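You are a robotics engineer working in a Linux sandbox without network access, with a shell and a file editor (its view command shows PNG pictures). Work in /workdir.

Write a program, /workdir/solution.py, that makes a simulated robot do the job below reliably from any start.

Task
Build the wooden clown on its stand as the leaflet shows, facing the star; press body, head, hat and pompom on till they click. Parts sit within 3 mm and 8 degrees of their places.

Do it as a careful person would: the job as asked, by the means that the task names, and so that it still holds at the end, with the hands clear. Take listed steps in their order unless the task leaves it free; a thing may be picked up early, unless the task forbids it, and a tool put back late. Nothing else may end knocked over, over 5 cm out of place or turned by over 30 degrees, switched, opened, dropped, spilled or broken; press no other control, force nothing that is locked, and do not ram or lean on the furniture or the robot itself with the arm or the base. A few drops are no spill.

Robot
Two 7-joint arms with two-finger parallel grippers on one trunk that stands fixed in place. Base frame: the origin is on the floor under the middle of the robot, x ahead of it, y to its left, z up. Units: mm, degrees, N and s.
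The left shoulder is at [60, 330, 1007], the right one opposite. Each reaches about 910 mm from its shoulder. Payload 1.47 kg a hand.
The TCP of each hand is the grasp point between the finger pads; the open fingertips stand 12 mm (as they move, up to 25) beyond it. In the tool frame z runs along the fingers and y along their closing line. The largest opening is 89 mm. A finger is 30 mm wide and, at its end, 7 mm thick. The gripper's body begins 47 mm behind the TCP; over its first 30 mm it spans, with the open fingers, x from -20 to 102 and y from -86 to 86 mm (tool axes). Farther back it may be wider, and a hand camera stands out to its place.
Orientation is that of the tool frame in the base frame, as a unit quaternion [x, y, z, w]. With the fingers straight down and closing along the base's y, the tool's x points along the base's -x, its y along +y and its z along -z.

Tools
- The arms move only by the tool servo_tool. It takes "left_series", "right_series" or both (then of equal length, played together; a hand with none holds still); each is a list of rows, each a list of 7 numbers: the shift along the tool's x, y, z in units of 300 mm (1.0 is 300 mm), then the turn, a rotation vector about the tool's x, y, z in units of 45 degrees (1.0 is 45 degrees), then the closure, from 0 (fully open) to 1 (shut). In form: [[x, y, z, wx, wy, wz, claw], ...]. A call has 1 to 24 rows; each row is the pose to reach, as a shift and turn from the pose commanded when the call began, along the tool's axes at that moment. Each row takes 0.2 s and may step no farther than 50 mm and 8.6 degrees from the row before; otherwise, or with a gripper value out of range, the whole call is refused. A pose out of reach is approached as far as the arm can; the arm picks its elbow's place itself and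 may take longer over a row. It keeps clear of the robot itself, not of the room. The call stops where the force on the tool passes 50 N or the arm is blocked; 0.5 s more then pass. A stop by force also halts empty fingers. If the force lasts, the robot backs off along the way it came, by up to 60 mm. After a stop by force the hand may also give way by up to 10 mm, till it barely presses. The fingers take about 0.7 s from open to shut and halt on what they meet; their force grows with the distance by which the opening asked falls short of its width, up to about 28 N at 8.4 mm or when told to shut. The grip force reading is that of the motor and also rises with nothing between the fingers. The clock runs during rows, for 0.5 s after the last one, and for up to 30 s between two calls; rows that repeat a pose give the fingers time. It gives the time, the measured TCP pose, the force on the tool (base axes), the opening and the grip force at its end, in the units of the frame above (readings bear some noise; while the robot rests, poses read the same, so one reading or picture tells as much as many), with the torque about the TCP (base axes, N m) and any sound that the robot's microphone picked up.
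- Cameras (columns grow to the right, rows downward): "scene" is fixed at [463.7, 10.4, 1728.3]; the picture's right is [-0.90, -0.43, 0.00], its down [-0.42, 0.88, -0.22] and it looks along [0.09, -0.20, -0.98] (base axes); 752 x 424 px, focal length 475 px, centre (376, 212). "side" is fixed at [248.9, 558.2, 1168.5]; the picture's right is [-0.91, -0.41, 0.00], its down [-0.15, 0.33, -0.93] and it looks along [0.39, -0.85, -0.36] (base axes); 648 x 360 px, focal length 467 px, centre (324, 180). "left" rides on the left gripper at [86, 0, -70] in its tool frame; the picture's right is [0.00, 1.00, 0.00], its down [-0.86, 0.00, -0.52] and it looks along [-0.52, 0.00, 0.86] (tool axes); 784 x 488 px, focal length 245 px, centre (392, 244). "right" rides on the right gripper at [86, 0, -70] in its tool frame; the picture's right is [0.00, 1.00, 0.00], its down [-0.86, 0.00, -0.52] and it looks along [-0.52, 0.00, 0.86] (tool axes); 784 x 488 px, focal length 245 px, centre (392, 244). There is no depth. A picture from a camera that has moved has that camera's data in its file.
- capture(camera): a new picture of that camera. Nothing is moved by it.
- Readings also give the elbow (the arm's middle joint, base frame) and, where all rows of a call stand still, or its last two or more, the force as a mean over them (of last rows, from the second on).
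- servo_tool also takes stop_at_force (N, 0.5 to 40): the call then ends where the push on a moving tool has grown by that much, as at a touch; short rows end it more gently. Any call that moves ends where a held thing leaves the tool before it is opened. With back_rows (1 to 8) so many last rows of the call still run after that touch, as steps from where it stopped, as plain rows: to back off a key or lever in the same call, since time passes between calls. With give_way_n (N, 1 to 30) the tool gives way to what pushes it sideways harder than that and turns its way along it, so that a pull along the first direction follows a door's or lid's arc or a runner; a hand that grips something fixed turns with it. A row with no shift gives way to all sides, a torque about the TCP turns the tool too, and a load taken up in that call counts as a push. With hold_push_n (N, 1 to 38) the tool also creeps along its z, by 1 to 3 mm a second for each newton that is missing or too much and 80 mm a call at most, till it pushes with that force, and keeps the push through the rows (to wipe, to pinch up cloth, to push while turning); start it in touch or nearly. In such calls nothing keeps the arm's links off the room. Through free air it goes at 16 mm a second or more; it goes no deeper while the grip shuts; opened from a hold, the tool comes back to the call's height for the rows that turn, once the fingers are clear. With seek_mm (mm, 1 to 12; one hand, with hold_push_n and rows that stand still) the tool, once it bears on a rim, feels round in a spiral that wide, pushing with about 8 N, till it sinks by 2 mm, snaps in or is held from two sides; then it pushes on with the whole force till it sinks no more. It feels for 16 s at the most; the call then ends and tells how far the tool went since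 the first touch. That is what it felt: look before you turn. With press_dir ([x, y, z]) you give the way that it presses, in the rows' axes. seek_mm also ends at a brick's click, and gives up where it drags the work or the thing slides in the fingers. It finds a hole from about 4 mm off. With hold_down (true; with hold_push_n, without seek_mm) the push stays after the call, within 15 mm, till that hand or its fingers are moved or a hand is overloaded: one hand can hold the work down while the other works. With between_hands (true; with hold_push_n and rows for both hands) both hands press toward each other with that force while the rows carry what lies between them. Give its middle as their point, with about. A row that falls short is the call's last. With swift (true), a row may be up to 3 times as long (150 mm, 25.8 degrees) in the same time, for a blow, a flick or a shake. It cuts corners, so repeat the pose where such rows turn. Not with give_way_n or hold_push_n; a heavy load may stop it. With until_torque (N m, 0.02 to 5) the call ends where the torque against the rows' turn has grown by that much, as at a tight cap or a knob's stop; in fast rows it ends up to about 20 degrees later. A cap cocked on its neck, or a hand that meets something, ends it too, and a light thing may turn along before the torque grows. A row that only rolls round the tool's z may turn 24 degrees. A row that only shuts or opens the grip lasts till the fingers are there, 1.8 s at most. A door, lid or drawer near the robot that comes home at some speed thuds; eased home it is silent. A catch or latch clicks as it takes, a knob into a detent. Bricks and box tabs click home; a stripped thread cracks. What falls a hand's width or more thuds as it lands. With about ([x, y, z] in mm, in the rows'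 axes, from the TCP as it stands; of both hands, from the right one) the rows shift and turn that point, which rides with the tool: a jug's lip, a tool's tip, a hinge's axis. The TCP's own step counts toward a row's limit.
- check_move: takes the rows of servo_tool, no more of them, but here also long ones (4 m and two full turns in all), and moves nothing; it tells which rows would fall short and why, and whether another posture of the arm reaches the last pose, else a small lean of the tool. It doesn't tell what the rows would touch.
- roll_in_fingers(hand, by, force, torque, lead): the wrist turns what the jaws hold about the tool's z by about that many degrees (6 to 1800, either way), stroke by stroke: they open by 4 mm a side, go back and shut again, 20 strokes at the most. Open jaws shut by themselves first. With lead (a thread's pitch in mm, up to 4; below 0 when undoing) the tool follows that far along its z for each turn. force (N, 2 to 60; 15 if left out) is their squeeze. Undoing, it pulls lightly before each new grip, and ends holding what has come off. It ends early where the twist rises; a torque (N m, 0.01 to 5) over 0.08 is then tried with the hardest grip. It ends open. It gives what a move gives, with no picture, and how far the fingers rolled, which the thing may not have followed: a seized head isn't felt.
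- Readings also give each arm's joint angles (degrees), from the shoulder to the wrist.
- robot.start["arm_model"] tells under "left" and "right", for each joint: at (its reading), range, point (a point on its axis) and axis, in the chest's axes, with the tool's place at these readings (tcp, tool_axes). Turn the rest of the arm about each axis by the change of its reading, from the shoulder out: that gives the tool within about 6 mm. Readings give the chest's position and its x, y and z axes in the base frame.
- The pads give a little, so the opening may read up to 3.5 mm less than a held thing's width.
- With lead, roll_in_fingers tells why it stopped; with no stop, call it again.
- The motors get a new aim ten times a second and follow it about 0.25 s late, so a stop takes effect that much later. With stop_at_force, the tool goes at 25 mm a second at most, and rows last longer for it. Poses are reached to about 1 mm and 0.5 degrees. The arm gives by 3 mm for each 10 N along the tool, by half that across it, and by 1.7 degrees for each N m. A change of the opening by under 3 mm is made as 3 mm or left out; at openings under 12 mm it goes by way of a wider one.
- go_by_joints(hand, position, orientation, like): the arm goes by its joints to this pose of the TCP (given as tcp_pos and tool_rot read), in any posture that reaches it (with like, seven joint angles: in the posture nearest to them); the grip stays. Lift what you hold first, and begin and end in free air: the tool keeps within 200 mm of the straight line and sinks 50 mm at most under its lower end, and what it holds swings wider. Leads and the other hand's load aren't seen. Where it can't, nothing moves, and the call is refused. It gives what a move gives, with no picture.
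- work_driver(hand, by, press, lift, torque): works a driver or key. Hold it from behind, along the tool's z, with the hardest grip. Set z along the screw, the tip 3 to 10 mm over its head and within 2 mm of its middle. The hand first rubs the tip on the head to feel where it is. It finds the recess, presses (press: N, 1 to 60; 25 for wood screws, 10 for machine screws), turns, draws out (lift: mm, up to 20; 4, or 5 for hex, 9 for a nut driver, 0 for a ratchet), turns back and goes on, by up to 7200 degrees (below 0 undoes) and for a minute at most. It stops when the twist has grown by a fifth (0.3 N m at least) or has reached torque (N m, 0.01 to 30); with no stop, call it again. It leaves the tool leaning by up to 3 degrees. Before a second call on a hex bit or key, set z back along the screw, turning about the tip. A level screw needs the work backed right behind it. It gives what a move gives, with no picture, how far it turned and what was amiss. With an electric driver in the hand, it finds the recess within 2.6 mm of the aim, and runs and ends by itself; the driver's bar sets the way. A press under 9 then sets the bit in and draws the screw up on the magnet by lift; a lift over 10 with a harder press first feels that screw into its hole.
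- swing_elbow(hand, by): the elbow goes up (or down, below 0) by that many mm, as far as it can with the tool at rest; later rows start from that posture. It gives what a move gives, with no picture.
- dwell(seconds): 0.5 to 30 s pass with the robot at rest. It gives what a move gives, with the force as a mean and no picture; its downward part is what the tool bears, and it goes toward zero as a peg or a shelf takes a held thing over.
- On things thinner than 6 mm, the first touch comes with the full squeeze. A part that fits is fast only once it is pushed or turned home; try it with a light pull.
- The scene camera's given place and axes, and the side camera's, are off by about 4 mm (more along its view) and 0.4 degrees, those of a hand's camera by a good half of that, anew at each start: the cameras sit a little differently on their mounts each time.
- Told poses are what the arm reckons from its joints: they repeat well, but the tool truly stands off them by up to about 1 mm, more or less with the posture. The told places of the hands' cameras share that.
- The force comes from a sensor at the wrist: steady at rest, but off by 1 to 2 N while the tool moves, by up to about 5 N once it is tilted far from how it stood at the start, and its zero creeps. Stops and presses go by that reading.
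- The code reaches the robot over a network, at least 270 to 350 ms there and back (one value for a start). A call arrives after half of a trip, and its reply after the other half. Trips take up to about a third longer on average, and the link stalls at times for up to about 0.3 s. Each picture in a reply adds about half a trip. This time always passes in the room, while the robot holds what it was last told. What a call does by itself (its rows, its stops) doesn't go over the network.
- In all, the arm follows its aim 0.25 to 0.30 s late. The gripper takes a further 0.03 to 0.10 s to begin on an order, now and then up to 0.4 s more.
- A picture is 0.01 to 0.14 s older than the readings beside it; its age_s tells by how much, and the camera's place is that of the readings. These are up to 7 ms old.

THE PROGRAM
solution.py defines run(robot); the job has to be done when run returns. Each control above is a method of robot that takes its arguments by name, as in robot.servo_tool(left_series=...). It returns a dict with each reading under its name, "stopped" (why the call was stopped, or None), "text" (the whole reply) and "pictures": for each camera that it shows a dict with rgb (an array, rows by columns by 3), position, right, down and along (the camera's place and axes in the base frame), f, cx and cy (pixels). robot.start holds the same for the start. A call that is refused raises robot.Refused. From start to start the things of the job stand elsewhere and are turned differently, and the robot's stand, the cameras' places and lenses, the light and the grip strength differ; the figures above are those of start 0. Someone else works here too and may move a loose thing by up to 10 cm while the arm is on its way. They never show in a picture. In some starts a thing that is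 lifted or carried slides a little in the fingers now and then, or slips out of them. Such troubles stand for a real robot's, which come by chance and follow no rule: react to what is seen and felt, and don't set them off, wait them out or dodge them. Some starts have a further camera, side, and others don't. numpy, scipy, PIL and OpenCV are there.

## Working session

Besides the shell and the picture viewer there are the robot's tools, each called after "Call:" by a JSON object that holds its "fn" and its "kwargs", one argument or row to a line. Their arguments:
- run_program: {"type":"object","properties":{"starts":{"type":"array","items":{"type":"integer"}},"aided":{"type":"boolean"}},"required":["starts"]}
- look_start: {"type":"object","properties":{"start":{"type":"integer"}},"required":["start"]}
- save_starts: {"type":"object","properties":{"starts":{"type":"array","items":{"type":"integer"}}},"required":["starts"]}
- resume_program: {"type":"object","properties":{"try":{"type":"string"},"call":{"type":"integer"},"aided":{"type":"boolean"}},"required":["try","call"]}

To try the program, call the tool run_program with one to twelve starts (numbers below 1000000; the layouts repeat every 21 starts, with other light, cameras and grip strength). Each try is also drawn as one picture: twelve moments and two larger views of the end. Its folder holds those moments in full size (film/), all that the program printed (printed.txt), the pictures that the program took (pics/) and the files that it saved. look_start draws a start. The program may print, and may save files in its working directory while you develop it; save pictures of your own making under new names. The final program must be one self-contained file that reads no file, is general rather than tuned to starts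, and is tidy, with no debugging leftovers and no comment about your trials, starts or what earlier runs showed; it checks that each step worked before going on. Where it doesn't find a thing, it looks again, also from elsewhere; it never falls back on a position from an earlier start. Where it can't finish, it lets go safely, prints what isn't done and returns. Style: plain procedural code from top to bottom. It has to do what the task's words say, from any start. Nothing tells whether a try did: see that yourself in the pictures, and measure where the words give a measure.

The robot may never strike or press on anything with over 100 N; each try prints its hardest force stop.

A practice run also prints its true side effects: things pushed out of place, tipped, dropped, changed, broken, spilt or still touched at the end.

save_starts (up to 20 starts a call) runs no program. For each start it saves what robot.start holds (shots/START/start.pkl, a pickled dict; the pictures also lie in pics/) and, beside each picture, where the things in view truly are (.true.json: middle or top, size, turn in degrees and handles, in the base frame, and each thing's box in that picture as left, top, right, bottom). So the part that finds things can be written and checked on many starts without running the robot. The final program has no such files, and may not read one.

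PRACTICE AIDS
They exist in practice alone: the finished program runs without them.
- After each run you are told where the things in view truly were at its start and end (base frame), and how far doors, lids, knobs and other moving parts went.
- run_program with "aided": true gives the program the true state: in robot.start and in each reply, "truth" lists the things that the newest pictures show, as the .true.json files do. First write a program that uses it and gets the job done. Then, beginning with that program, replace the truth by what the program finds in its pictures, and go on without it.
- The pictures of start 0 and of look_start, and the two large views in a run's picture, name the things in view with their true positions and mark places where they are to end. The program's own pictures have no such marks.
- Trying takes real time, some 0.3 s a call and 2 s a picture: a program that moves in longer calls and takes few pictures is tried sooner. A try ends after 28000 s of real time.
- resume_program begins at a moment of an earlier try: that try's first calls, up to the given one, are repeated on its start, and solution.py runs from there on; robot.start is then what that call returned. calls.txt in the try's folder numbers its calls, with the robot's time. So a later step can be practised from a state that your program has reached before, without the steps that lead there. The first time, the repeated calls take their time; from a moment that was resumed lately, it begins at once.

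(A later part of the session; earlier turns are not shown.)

```bash
cd /workdir && cat src/b_shapes.py src/b_shapes2.py src/b_shapes3.py src/c_vision.py
```

```text
# ---------------------------------------------------------------- shapes

TABLE, WHITE, DARK, RED, BLUE, YELLOW, WOOD, GREEN = range(8)
HOLE = ()
MODELS = {}
RACK_HOLES = (82, 10, -75)       # along the rack; the balloon comes in the first
CORES = dict(frill=[(12.9, 0), (12.9, 8)], ruff=[(26.5, 0), (26.5, 8)], hair=[(22, 0), (22, 8)],
             pompom=[(4.8, 0), (8.5, 5.3), (8.4, 8), (6.7, 13), (2.5, 15.8)])     # what is firm in the pleated and the fuzzy parts
SPINS = dict(arm=(WOOD, frame(8 * UP, turn('Y', 90))),      # nearly round parts: the colour of the marks that show
             head=(RED, frame()))                           # how they are turned, and a frame with z along their axis


def solid(colours, corners, weight=1.0, rough=0.25):
    """A convex piece of a model.  Its outline, true to about rough mm, counts in a fit with some weight."""
    corners = np.asarray(corners, float)
    hull = ConvexHull(corners)
    middle = (corners.min(0) + corners.max(0)) / 2
    return dict(colours=colours, corners=corners, weight=weight, rough=rough, faces=corners[hull.simplices],
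                normals=hull.equations[:, :3], planes=np.unique(hull.equations.round(5), axis=0),
                middle=middle, radius=length(corners - middle).max())


def lathe(colours, rings, at=(0, 0, 0), axis='z', weight=1.0, rough=0.25, depth=1.0, boxy=2.0):
    """A turned piece from (radius, height) rings; depth and boxy flatten and square its section."""
    count = 32 if colours and WOOD not in colours else 16
    angles = np.arange(count) * 2 * np.pi / count
    section = np.stack([np.cos(angles), np.sin(angles)], 1)
    section = np.sign(section) * np.abs(section) ** (2 / boxy) * [1, depth]
    corners = np.concatenate([np.c_[section * r, np.full(count, z)] for r, z in rings])
    order = {'z': [0, 1, 2], 'x': [2, 0, 1], 'y': [1, 2, 0]}[axis]
    return solid(colours, corners[:, order] + at, weight, rough)


def ball(colours, radius, at, stretch=1.0, **looks):
    angles = np.radians(np.linspace(-80, 80, 7))
    return lathe(colours, [(radius * np.cos(a), stretch * radius * np.sin(a)) for a in angles], at, **looks)


def peg(radius, low, high, at=(0, 0, 0)):
    """A wooden pin with a chamfered end at high."""
    chamfer = np.sign(high - low)
    return lathe((WOOD,), [(radius, low), (radius, high - chamfer), (radius - 1, high)], at, weight=2.0)


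def hole(radius, at, weight=2.0):
    return lathe(HOLE, [(radius, -0.15), (radius, 0.15)], at, weight=weight)


def cheek(azimuth):
    disc = lathe((RED,), [(3, -22.4), (2.6, -23.3)], (0, 0, 15.2), 'y')['corners']
    return solid((RED,), disc @ turn('Z', azimuth), 0.0, 0.7)


def block(colours, low, high, weight=1.0):
    """A piece between two rectangles, each given as (x0, x1, y0, y1, z)."""
    return solid(colours, [(x, y, s[4]) for s in (low, high) for x in s[:2] for y in s[2:4]], weight)


def bands(rings, cuts):
    """Blue and yellow stripes that meet at some of the rings."""
    return [lathe(((BLUE,), (YELLOW,))[i % 2], rings[low:high + 1], weight=0.7)
            for i, (low, high) in enumerate(zip(cuts, cuts[1:]))]
def part_pieces():
    """Every part has its origin where it is seated, z up and its front towards -y."""
    return dict(
        stand=[block((DARK,), (-55.7, 55.7, -41.7, 41.7, 0), (-55.7, 55.7, -41.7, 41.7, 13.8), 0.5),
               peg(3, 13.8, 73.1, (-15, 0, 0)), peg(3, 13.8, 73.1, (15, 0, 0)),
               lathe((YELLOW,), [(5.5, 13.8), (5.5, 14.1)], (0, -32.7, 0), rough=1.2),
               hole(2.7, (41.9, 28.1, 13.8), 0.5)],
        rack=[block((WOOD,), (-95, 95, -21.8, 21.8, 0), (-95, 95, -21.8, 21.8, 16))]
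        + [hole(3.1, (x, 0, 16)) for x in RACK_HOLES[1:]],
        shoe=[lathe((RED,), [(9.8, 0), (10.3, 3), (10.4, 9), (9.2, 12.3)]),
              lathe((RED,), [(9.2, 0), (11.1, 2.4), (11.7, 5.1), (11.1, 7.8), (9.1, 10.3), (6.2, 12.1), (2.5, 13.1)],
                    (0, -18.8, 0)),
              lathe((RED,), [(3, -2.9), (6.4, -1.8), (9.2, 0)], (0, -18.8, 0), rough=0.5),
              block((RED,), (-9.3, 9.3, -19, 0, 0.9), (-9.3, 9.3, -19, 0, 8.1)),
              hole(3.5, (0, 0, 12.3)), hole(3.5, (0, 0, 0))],
        frill=[lathe((WHITE, BLUE), [(4, 0), (13.2, 1.3), (13.2, 6.7), (4, 8)], rough=1.0),
               hole(3.2, (0, 0, 8), 4.0), hole(3.2, (0, 0, 0), 4.0)],
        bead=bands([(8.9, 0), (11.1, 3.2), (12.3, 6.8), (12.8, 10.1), (12.8, 13.7), (12.3, 17),
                    (11.1, 20.6), (8.9, 23.8)], range(8)) + [hole(3.6, (0, 0, z)) for z in (0, 23.8)],
        body=[lathe((BLUE,), [(23.4, 0), (27.7, 3), (29.1, 10), (29.3, 18), (28.5, 29), (25.8, 39), (24.6, 39.9)],
                    depth=0.64, boxy=2.6),
              lathe((BLUE,), [(8.4, 39.9), (8.4, 52.8)]), peg(4, 52.8, 74.9)]
        + [ball((YELLOW,), 3.6, (0, y, z), rough=0.7) for y, z in ((-19.5, 11), (-19, 22), (-17.5, 33))]
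        + [hole(3.4, (x, 0, 0)) for x in (-15, 15)] + [hole(3.1, (x, 0, 39.9)) for x in (-19, 19)],
        arm=[ball((YELLOW,), 7.8, (0, 0, 8)),
             lathe((YELLOW,), [(5.3, 5), (6.4, 12), (7.2, 20), (5.9, 30.1)], (0, 0, 8), 'x'),
             lathe((WHITE,), [(6.7, 30.1), (6.7, 32.8)], (0, 0, 8), 'x', rough=0.45),
             ball((WHITE,), 5.4, (39, 0, 8), 1.3, axis='x'), ball((WHITE,), 2.1, (37.1, 0, 14.5)),
             peg(3, 1, -9.1)],
        ruff=[lathe((WHITE, BLUE), [(4, 0), (26.5, 1.2), (26.5, 6.8), (4, 8)], rough=1.0),
              hole(4.3, (0, 0, 8), 4.0), hole(4.3, (0, 0, 0), 4.0)],
        head=[lathe((WHITE,), [(12.3, 0), (16.1, 3), (19.9, 7.5), (22.4, 13), (23.3, 18), (23.3, 22), (22.5, 26),
                               (20.5, 31), (16.9, 36), (11.8, 39.9)]),
              ball((RED,), 4.4, (0, -24.4, 16.8), weight=2.0), peg(2.9, 39.9, 58.7), hole(4.5, (0, 0, 0)),
              cheek(-49.6), cheek(49.6)],
        hair=[lathe((RED,), [(23.1, 0), (26.3, 2), (26.7, 5), (26.1, 7.5), (4, 7.9)], rough=1.2),
              hole(3.4, (0, 0, 8), 5.0), hole(3.4, (0, 0, 0), 5.0)],
        hat=bands([(14.5, 0), (14.6, 3), (14.5, 7.6), (12.2, 12.4), (10.2, 16.7), (7.8, 21.4), (5.6, 25.9)],
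                  (0, 2, 3, 4, 5, 6)) + [peg(2.5, 25.9, 32.3), hole(3.1, (0, 0, 0))],
        pompom=[lathe((WHITE, DARK), [(4.9, 0), (6.9, 2), (7.9, 4)], rough=0.3), hole(2.5, (0, 0, 0)),
                lathe((WHITE, DARK), [(7.9, 4), (9.2, 7.5), (8.5, 12), (6.2, 15), (2, 17.2)], rough=0.6)],
        balloon=[lathe((GREEN,), [(3, 81.5), (7.4, 86), (11.5, 93), (13.4, 100), (12.4, 107), (8.6, 112.5), (3, 115)]),
                 peg(2.4, 81.5, 0)])
def surface(pieces, spacing):
    """Points over the outside of some pieces, with their normals and the index of their piece."""
    rng = np.random.default_rng(0)
    found = []
    for index, piece in enumerate(pieces):
        faces = piece['faces']
        areas = length(np.cross(faces[:, 1] - faces[:, 0], faces[:, 2] - faces[:, 0])) / 2
        count = int(np.ceil(areas.sum() / spacing ** 2))
        face = np.searchsorted(np.cumsum(areas), (np.arange(count) + 0.5) / count * areas.sum())
        points = (rng.dirichlet([1, 1, 1], count)[:, :, None] * faces[face]).sum(1)
        normals = piece['normals'][face]
        outside = distance_to(pieces[:index] + pieces[index + 1:], points + 0.1 * normals) > 0
        found.append((points[outside], normals[outside], np.full(outside.sum(), index)))
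    return [np.concatenate(column) for column in zip(*found)]


def distance_to(pieces, points):
    """How far points (... x 3) are from the nearest piece, at least; below zero inside."""
    nearest = np.full(points.shape[:-1], np.inf, np.float32)
    flat = points.reshape(-1, 3).T.astype(np.float32)
    for piece in pieces:
        planes = piece['planes'].astype(np.float32)
        nearest = np.minimum(nearest, (planes[:, :3] @ flat + planes[:, 3:]).max(0).reshape(nearest.shape))
    return nearest


def thin_out(points, spacing):
    """The indices of one point in each cell of a grid."""
    cells = np.floor(points / spacing).astype(np.int64) @ [1, 1 << 20, 1 << 40]
    return np.unique(cells, return_index=True)[1]


def resting_turns(hull, centre):
    """Orientations in which a body with this hull and centre of mass comes to rest on a table."""
    rng = np.random.default_rng(0)
    downs = unit(rng.normal(size=(200, 3)))
    for spread in np.geomspace(0.1, 0.005, 30):
        tries = unit(downs[:, None] + spread * rng.normal(size=(1, 12, 3)) * (np.arange(12) > 0)[:, None])
        downs = tries[np.arange(len(downs)), (tries @ (hull - centre).T).max(2).argmin(1)]
    return swing_between(downs, -UP)


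def build_models():
    for kind, pieces in part_pieces().items():
        points, normals, owner = surface(pieces, 0.8)
        core = [piece for piece in pieces if piece['colours'] and piece['rough'] < 0.5]
        core += [lathe((WHITE,), CORES[kind])] if kind in CORES else []
        corners, skin = np.concatenate([piece['corners'] for piece in core]), surface(core, 0.8)[0]
        middle, hull = skin.mean(0), corners[ConvexHull(corners).vertices]
        probes, weights = [], []
        for index, piece in enumerate(pieces):
            own = np.random.default_rng(0).permutation(np.flatnonzero(owner == index))
            if len(own):
                chosen = own[thin_out(points[own] / (len(own) ** 0.33 * 0.8) + 0.5 * normals[own], 1)]
                probes += list(chosen)
                weights += [len(own) ** 0.6 / len(chosen)] * len(chosen)
        MODELS[kind] = dict(pieces=pieces, middle=middle, radius=length(corners - middle).max(), hull=hull,
                            core=core, points=skin[thin_out(skin, 2.2)], rests=resting_turns(hull, middle),
                            probes=points[probes], normals=normals[probes], weights=np.array(weights) / sum(weights),
                            colours=np.array([(*pieces[i]['colours'], DARK)[0] for i in owner[probes]]))
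        if kind in SPINS:
            marks = np.flatnonzero([SPINS[kind][0] in pieces[i]['colours'] for i in owner])
            marks = np.random.default_rng(0).permutation(marks)[:60]
            MODELS[kind].update(marks=points[marks], facings=normals[marks])
        MODELS[kind]['box'] = (corners.min(0) + corners.max(0)) / 2  # DEV


def fingertip(opening):
    """How far the fingertips stand beyond the TCP; they swing forward as they shut."""
    return np.sqrt(55 ** 2 - (np.asarray(opening) / 2 - 9) ** 2) - 30.04


def hand_pieces(opening):
    """The gripper in the tool frame: the pads first, then the rest of the fingers, body and camera."""
    opening = round(float(opening) * 2) / 2
    if ('hand', opening) not in MODELS:
        y, z = opening / 2, fingertip(opening)
        finger = [((-15.2, 15.2, y, y + 6.8, z), (-15.5, 15.5, y, y + 7.2, z - 38)),
                  ((-10, 10, y + 6, y + 13.5, z - 11), (-11, 11, y + 2, y + 17, z - 40)),
                  ((-13, 13, y + 1, y + 18, z - 38), (-13, 13, y + 6, y + 34, z - 62)),
                  ((-8, 8, y + 18, y + 42, z - 56), (-8, 8, 30, y + 36, -100)),
                  ((-13, 13, y + 4, y + 18, z - 48), (-13, 13, 12, 28, -76))]
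        pieces = [solid((DARK,), block(HOLE, *ends)['corners'] * [1, side, 1]) for ends in finger for side in (1, -1)]
        MODELS['hand', opening] = pieces + [
            block((WHITE,), (-19, 19, -42, 42, -47), (-38, 38, -52, 52, -110)),
            block((WHITE,), (-38, 38, -52, 52, -110), (-42, 42, -42, 42, -160)),
            block((DARK,), (-55, -25, -16, 16, -78), (-55, -25, -16, 16, -125)),
            block((DARK,), (72, 104, -16, 16, -62), (76, 116, -16, 16, -100)),
            block((DARK,), (76, 100, -7, 7, -88), (30, 52, -7, 7, -140))]
    return MODELS['hand', opening]
# ---------------------------------------------------------------- pictures and colours

CAMERA_MOUNT = frame((85.6, 0, -70.4), turn('YZ', -31, 90))
MOUNT_DOUBT = np.repeat([2.5, 0.2], 3)
PLACE_DOUBT = 0.3      # how far a hand may be off its told place, from one posture to the next
ARM_DOUBT = 0.8        # and how far the whole arm may be
FINGER_EDGES = np.array([[(-12, 44.45, 11), (12, 44.45, 11)], [(-14.2, 44.5, -20), (-14.2, 44.5, 8)],
                         [(14.7, 47.5, 11.3), (14.7, 50.5, 11.3)], [(16, 51.1, 9), (16, 51.45, -1)]])
OWN_BODY_ROW = 412     # below this row a hand camera sees its own gripper
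COLOUR_LINES = {       # ends of a line in (log red/green, log blue/green) relative to the table, and its width
    TABLE: ((0.0, 0.0), (0.015, -0.015), 0.035), WHITE: ((0.10, -0.05), (0.14, -0.09), 0.04),
    DARK: ((0.08, -0.02), (0.13, -0.07), 0.05), RED: ((0.65, -0.05), (2.4, 0.0), 0.18),
    BLUE: ((-0.22, 0.24), (-1.3, 0.6), 0.11), YELLOW: ((0.2, -0.8), (0.3, -1.9), 0.12),
    WOOD: ((0.25, -0.28), (0.42, -0.62), 0.07), GREEN: ((-0.5, -0.13), (-1.6, -0.25), 0.11)}


def build_colour_table():
    """For every balanced colour, in 64 steps a channel, how likely each colour class is."""
    levels = np.log((np.arange(64) * 4 + 2 + 6.0) / 134)
    red, green, blue = (axis.ravel() for axis in np.meshgrid(levels, levels, levels, indexing='ij'))
    chroma, light = np.stack([red - green, blue - green], 1), (red + green + blue) / 3
    grain = 0.022 * np.exp(-light)
    likely = np.zeros((len(light), len(COLOUR_LINES)))
    for colour, (start, end, width) in COLOUR_LINES.items():
        line = np.subtract(end, start)
        along = np.clip((chroma - start) @ line / (line @ line), 0, 1)
        off = length(chroma - start - along[:, None] * line) / np.hypot(width, grain)
        likely[:, colour] = (1 + off ** 2 / 6) ** -4
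    likely[:, TABLE] /= (1 + np.exp(-(light + 1.1) / 0.1)) * (1 + np.exp((light - 0.3) / 0.04))
    likely[:, WHITE] /= 1 + np.exp(-(light + 0.5) / 0.1)
    likely[:, DARK] /= 1 + np.exp((light + 0.25) / 0.06)
    MODELS['colours'] = (likely / (likely.sum(1, keepdims=True) + 0.003)).astype(np.float32)


def colour_index(rgb):
    steps = np.clip(rgb * 0.25, 0, 63).astype(np.int32)
    return (steps[..., 0] << 12) + (steps[..., 1] << 6) + steps[..., 2]


def project(picture, points):
    """Pixels and depths of points (... x 3) in the base frame."""
    local = (points - picture['pose'][:3, 3]) @ picture['pose'][:3, :3]
    depth = np.maximum(local[..., 2], 1.0)
    return local[..., :2] / depth[..., None] * picture['f'] + picture['centre'], depth


def rays(picture, pixels):
    """The directions of pixels, scaled to unit depth."""
    flat = (pixels - picture['centre']) / picture['f']
    return np.concatenate([flat, np.ones(flat.shape[:-1] + (1,))], -1) @ picture['pose'][:3, :3].T


def within(picture, pixels, border=1):
    size = np.array([picture['raw'].shape[1], OWN_BODY_ROW if picture['hand'] else picture['raw'].shape[0]])
    return ((pixels >= border) & (pixels < size - border)).all(-1)


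def index_at(picture, points):
    """The colours that a picture shows at these points, and whether it shows the points at all."""
    pixels, _ = project(picture, points)
    seen = within(picture, pixels)
    column, row = np.where(seen, pixels[..., 0], 0).astype(int), np.where(seen, pixels[..., 1], 0).astype(int)
    return picture['index'][row, column], seen & picture['clear'][row, column]


def table_colour(pictures):
    """The median colour of what lies low in front of the robot, which is mostly table."""
    x, y = np.meshgrid(np.arange(520, 820, 4.0), np.arange(-450, 200, 4.0))
    spots = np.stack([x.ravel(), y.ravel(), np.full(x.size, ROOM['top'])], 1)
    samples = []
    for picture in pictures:
        pixels = project(picture, spots)[0]
        pixels = pixels[within(picture, pixels)].astype(int)
        samples.append(cv2.blur(picture['raw'], (3, 3))[pixels[:, 1], pixels[:, 0]] + 1.0)
    samples = np.concatenate(samples)
    return np.median(samples / samples[:, 1:2], 0) * np.median(samples[:, 1])


def develop(picture, table):
    """Balances a picture on the table's colour, and marks the pixels that the hands leave clear."""
    picture['rgb'] = picture['raw'] * (128 / table).astype(np.float32)
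    picture['index'] = colour_index(cv2.GaussianBlur(picture['rgb'], (0, 0), 0.7))
    picture['clear'] = uncovered(picture, picture['hands'])


def uncovered(picture, bodies):
    """The pixels in which none of some bodies shows; bodies are (pieces, pose) pairs."""
    covered = np.zeros(picture['raw'].shape[:2], np.uint8)
    for pieces, pose in bodies:
        for piece in pieces:
            pixels, depth = project(picture, apply(pose, piece['corners']))
            if (depth > 5).all():
                cv2.fillConvexPoly(covered, cv2.convexHull(pixels.astype(np.int32)), 1)
    return cv2.dilate(covered, np.ones((3, 3))) == 0


# ---------------------------------------------------------------- fitting models to outlines

def first_hits(origin, directions, bodies):
    """For each ray the depth of the first piece met, and that piece."""
    depth, met = np.full(len(directions), np.inf), np.full(len(directions), None, object)
    axis = unit(unit(directions).mean(0))
    cone = np.arccos(np.clip((unit(directions) @ axis).min(), -1, 1))
    for pieces, pose in bodies:
        start, way = (origin - pose[:3, 3]) @ pose[:3, :3], directions @ pose[:3, :3]
        offsets = np.array([piece['middle'] for piece in pieces]) - start
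        ranges = length(offsets)
        spans = np.arcsin(np.minimum(1, np.array([piece['radius'] for piece in pieces]) / ranges))
        spans[spans > 1.57] = np.pi
        for i in np.flatnonzero(np.radians(angle_between(offsets, axis @ pose[:3, :3])) < cone + spans):
            near = np.flatnonzero(unit(way) @ offsets[i] >= np.cos(spans[i]) * ranges[i])
            planes = pieces[i]['planes']
            slope = way[near] @ planes[:, :3].T + 1e-12
            cross = -(planes[:, :3] @ start + planes[:, 3]) / slope
            enter = np.where(slope < 0, cross, -np.inf).max(1)
            hit = (enter < np.where(slope > 0, cross, np.inf).min(1)) & (enter > 5) & (enter < depth[near])
            depth[near[hit]], met[near[hit]] = enter[hit], pieces[i]
    return depth, met


def outline(picture, pieces, pose, others, spacing=2.0):
    """The visible stretches of a model's outline at which the colour changes."""
    rows = []
    for piece in pieces:
        pixels, depth = project(picture, apply(pose, piece['corners']))
        if depth.min() < 20 or not piece['weight']:
            continue
        ring = cv2.convexHull(pixels.astype(np.float32), returnPoints=False)[:, 0]
        following = np.roll(ring, -1)
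        sides = pixels[following] - pixels[ring]
        run = np.r_[0, np.cumsum(length(sides))]
        count = int(np.clip(run[-1] / spacing, 10, 90))
        marks = (np.arange(count) + 0.5) / count * run[-1]
        side = np.searchsorted(run, marks) - 1
        share = (marks - run[side]) / length(sides)[side]
        a, b = ring[side], following[side]
        share = share * depth[a] / (share * depth[a] + (1 - share) * depth[b])
        points = piece['corners'][a] + share[:, None] * (piece['corners'][b] - piece['corners'][a])
        rows.append((points, unit(sides[side])[:, ::-1] * [1, -1], np.full(count, piece, object),
                     np.c_[a, b, share],  # DEV
                     ))
    if not rows:
        return None
    points, normals, owner = (np.concatenate([row[i] for row in rows]) for i in range(3))
    pixels, depth = project(picture, apply(pose, points))
    probes = np.concatenate([pixels - 0.5 * normals, pixels + 1.2 * normals])
    reach, met = first_hits(picture['pose'][:3, 3], rays(picture, probes), [(pieces, pose)] + others)
    count = len(points)
    good = within(picture, pixels, 4)
    for i in np.flatnonzero(good):
        beyond = met[count + i]
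        hidden = reach[count + i] < depth[i] - 4
        alike = beyond is not None and set(beyond['colours']) & set(owner[i]['colours'])
        good[i] = met[i] is owner[i] and not hidden and not alike
    if good.sum() < 3:
        return None
    colours = np.zeros((good.sum(), len(COLOUR_LINES)), np.float32)
    for i, piece in enumerate(owner[good]):
        colours[i, list(piece['colours'])] = 1
    rough = np.array([piece['rough'] for piece in owner[good]])
    return dict(points=points[good], normals=normals[good], pixels=pixels[good], colours=colours, pose=pose,
                fuzzy=rough > 0.5, coarse=np.hypot(1, rough * picture['f'] / depth[good]),
                owner=owner[good], between=np.concatenate([row[3] for row in rows])[good],  # DEV
                weights=np.array([piece['weight'] for piece in owner[good]]))


def find_edges(picture, line, reach):
    """For each point of an outline: how many coarse pixels out the picture's edge lies, and how well it fits."""
    steps = np.arange(-reach - 3, reach + 3.1, 0.5)
    outward = line['normals'] * line['coarse'][:, None]
    profile = 0
    for side in (-0.8, 0, 0.8):
        spots = (line['pixels'] + side * outward[:, ::-1] * [1, -1] - 0.5)[:, None] + outward[:, None] * steps[:, None]
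        profile = profile + cv2.remap(picture['rgb'], spots.astype(np.float32), None, cv2.INTER_LINEAR,
                                      borderMode=cv2.BORDER_REPLICATE) / 3
    own = (MODELS['colours'][colour_index(profile)] * line['colours'][:, None]).sum(2)
    middle = np.arange(6, len(steps) - 6)
    drop = sum(own[:, middle - k] - own[:, middle + k] for k in (2, 3, 4, 5)) / 4
    drop[(line['colours'].sum(1) != 1) & ~line['fuzzy']] = 0.7
    profile[line['fuzzy']] = 25 * own[line['fuzzy'], :, None]
    slope = length(profile[:, 4:] + profile[:, 3:-1] - profile[:, 1:-3] - profile[:, :-4]) / 3
    before, peak, after = (slope[:, middle - 2 + k] for k in (-1, 0, 1))
    fitness = (peak >= before) * (peak > after) * peak / (peak + 12) * (0.1 + np.clip(drop, 0, 0.9))
    best = (fitness * np.exp(-0.5 * (steps[middle] / reach) ** 2)).argmax(1)
    pick = np.arange(len(best)), best
    fraction = 0.5 * (before[pick] - after[pick]) / np.minimum(before[pick] - 2 * peak[pick] + after[pick], -1e-6)
    return steps[middle][best] + 0.5 * np.clip(fraction, -1, 1), fitness[pick]


def bodies_in(picture, things):
    return picture['hands'] + [(MODELS[thing['kind']]['pieces'], thing['pose']) for thing in things]


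def finger_outline(picture):
    """The straight edges that a camera sees of its own open fingers."""
    shares = np.linspace(0, 1, 10)[:, None]
    points = np.concatenate([start + shares * (end - start) for start, end in FINGER_EDGES])
    ways = np.repeat(unit(FINGER_EDGES[:, 1] - FINGER_EDGES[:, 0]), len(shares), 0)
    points, ways = np.r_[points, points * [1, -1, 1]], np.r_[ways, ways * [-1, 1, -1]]
    tool = picture['told'] @ invert(CAMERA_MOUNT)
    pixels = project(picture, apply(tool, points))[0]
    normals = unit(project(picture, apply(tool, points + ways))[0] - pixels)[:, ::-1] * [1, -1]
    return dict(points=points, normals=normals, pixels=pixels, weights=np.full(len(points), 0.5),
                colours=np.eye(len(COLOUR_LINES))[[DARK] * len(points)], pose=tool,
                fuzzy=np.zeros(len(points), bool), coarse=np.ones(len(points)))


def edge_slopes(picture, line):
    """An outline's points in the base frame, and how far each moves outward in the picture per mm."""
    points = apply(line['pose'], line['points'])
    flat = (line['pixels'] - picture['centre']) / picture['f']
    local = np.c_[line['normals'], -(line['normals'] * flat).sum(1)]
    scale = picture['f'] / project(picture, points)[1] / line['coarse']
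    return points, local @ picture['pose'][:3, :3].T * scale[:, None]


def fit(pictures, things, leeways, around=(), reaches=(6, 4, 3, 2, 2), anchor=None, calibrate=False):
    """Moves the things' poses until their outlines lie on the edges in the pictures.

    A leeway is (axes, shifts, turns): how far a thing may well be from where it is thought to be,
    along and about those axes.  Each picture may have been taken a little off its told place; the
    poses come out as the anchor hand reckons them.  When calibrating, the cameras' mounts are
    fitted too.  Each thing gets 'shown', how many points of its outline are in view, and
    'support', the share of them that was found.
    """
    first = [thing['pose'].copy() for thing in things]
    slip_at, mount_at = 6 * len(things), 6 * len(things) + 3 * len(pictures)
    size = mount_at + 12
    prior = np.zeros((size, size))
    for t, (axes, shifts, turns) in enumerate(leeways):
        prior[6 * t:, 6 * t:][:3, :3] = axes / np.square(shifts) @ axes.T
        prior[6 * t:, 6 * t:][3:6, 3:6] = axes / np.square(turns) @ axes.T
    shared = np.array([[a['hand'] == b['hand'] != anchor for a in pictures] for b in pictures]) * ARM_DOUBT ** 2
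    shared = shared + np.eye(len(pictures)) * PLACE_DOUBT ** 2
    prior[slip_at:mount_at, slip_at:mount_at] = np.kron(np.linalg.inv(shared), np.eye(3))
    prior[mount_at:, mount_at:] = np.diag(np.tile(MOUNT_DOUBT, 2) ** -2)
    slips = np.zeros((len(pictures), 3))
    for reach in reaches:
        blocks = []
        for p, picture in enumerate(pictures):
            picture['pose'] = picture['told'] @ ARMS[picture['hand']]['mount']
            for t, thing in list(enumerate(things)) + [(-1, None)] * calibrate:
                view = picture if thing is None else dict(picture, pose=shifted(picture['pose'], slips[p]))
                if thing is None:
                    line = finger_outline(view)
                else:
                    others = bodies_in(view, [other for other in [*things, *around] if other is not thing])
                    line = outline(view, MODELS[thing['kind']]['pieces'], thing['pose'], others)
                if line is None:
                    continue
                points, push = edge_slopes(view, line)
                slopes = np.zeros((len(points), size))
                if thing is not None:
                    slopes[:, 6 * t:][:, :6] = np.c_[push, np.radians(np.cross(points - centre_of(thing), push))]
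                    slopes[:, slip_at + 3 * p:][:, :3] = -push
                if calibrate:
                    axes, lever = view['pose'][:3, :3], points - view['pose'][:3, 3]
                    slopes[:, mount_at + 6 * HANDS.index(view['hand']):][:, :6] = -np.c_[
                        push @ axes, np.radians(np.cross(lever, push) @ axes)]
                blocks.append((slopes, *find_edges(view, line, reach), line['weights'], np.full(len(points), t)))
                if 'record' in DEV: DEV['record'].append((reach, view, thing, line, push, blocks[-1]))  # DEV
        if not blocks:
            for thing in things:
                thing.update(support=0.0, shown=0)
            return
        slopes, offset, fitness, weights, owner = (np.concatenate(column) for column in zip(*blocks))
        drift = [np.r_[centre_of(thing) - centre_of(dict(thing, pose=start)),
                       to_vector(thing['pose'][:3, :3] @ start[:3, :3].T)] for thing, start in zip(things, first)]
        mounts = [np.r_[ARMS[hand]['mount'][:3, 3], to_vector(ARMS[hand]['mount'][:3, :3])] for hand in HANDS]
        drift = np.concatenate(drift + [slips.ravel()] + mounts)
        step = np.zeros(size)
        for _ in range(4):
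            trust = weights * fitness / (1 + ((offset - slopes @ step) / (0.3 * reach)) ** 2)
            weighted = slopes.T * trust
            step = np.linalg.solve(weighted @ slopes + prior, weighted @ offset - prior @ drift)
        if 'record' in DEV: DEV['system'] = (weighted @ slopes + prior, prior @ drift, trust)  # DEV
        slips += step[slip_at:mount_at].reshape(-1, 3)
        for hand, change in zip(HANDS, step[mount_at:].reshape(2, 6) * calibrate):
            ARMS[hand]['mount'] = ARMS[hand]['mount'] @ frame(change[:3], from_vector(change[3:]))
        found = np.minimum(fitness / 0.3, 1) * (np.abs(offset - slopes @ step) < 1.3)
        spread = np.linalg.inv(weighted @ slopes + prior)  # DEV
        DEV['slips'], DEV['mount_spread'], DEV['rms'] = slips, np.sqrt(np.diag(spread))[mount_at:], np.sqrt((trust * (offset - slopes @ step) ** 2).sum() / trust.sum())  # DEV
        for t, thing in enumerate(things):
            thing['pose'] = nudged(thing['kind'], thing['pose'], step[6 * t:6 * t + 6])
            thing['shown'] = (owner == t).sum()
            thing['support'] = found[owner == t].sum() / (thing['shown'] + 5)
            thing['spread'] = np.sqrt(np.diag(spread)[6 * t:6 * t + 6])  # DEV
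    for picture in pictures:
        picture['pose'] = picture['told'] @ ARMS[picture['hand']]['mount']


def centre_of(thing):
    return apply(thing['pose'], MODELS[thing['kind']]['middle'][None])[..., 0, :]


def nudged(kind, poses, steps):
    """Poses shifted by steps[..., :3] and turned about the part's middle by steps[..., 3:]."""
    middle = MODELS[kind]['middle']
    rotation = from_vector(steps[..., 3:]) @ poses[..., :3, :3]
    return frame(poses[..., :3, :3] @ middle + poses[..., :3, 3] + steps[..., :3] - rotation @ middle, rotation)
```

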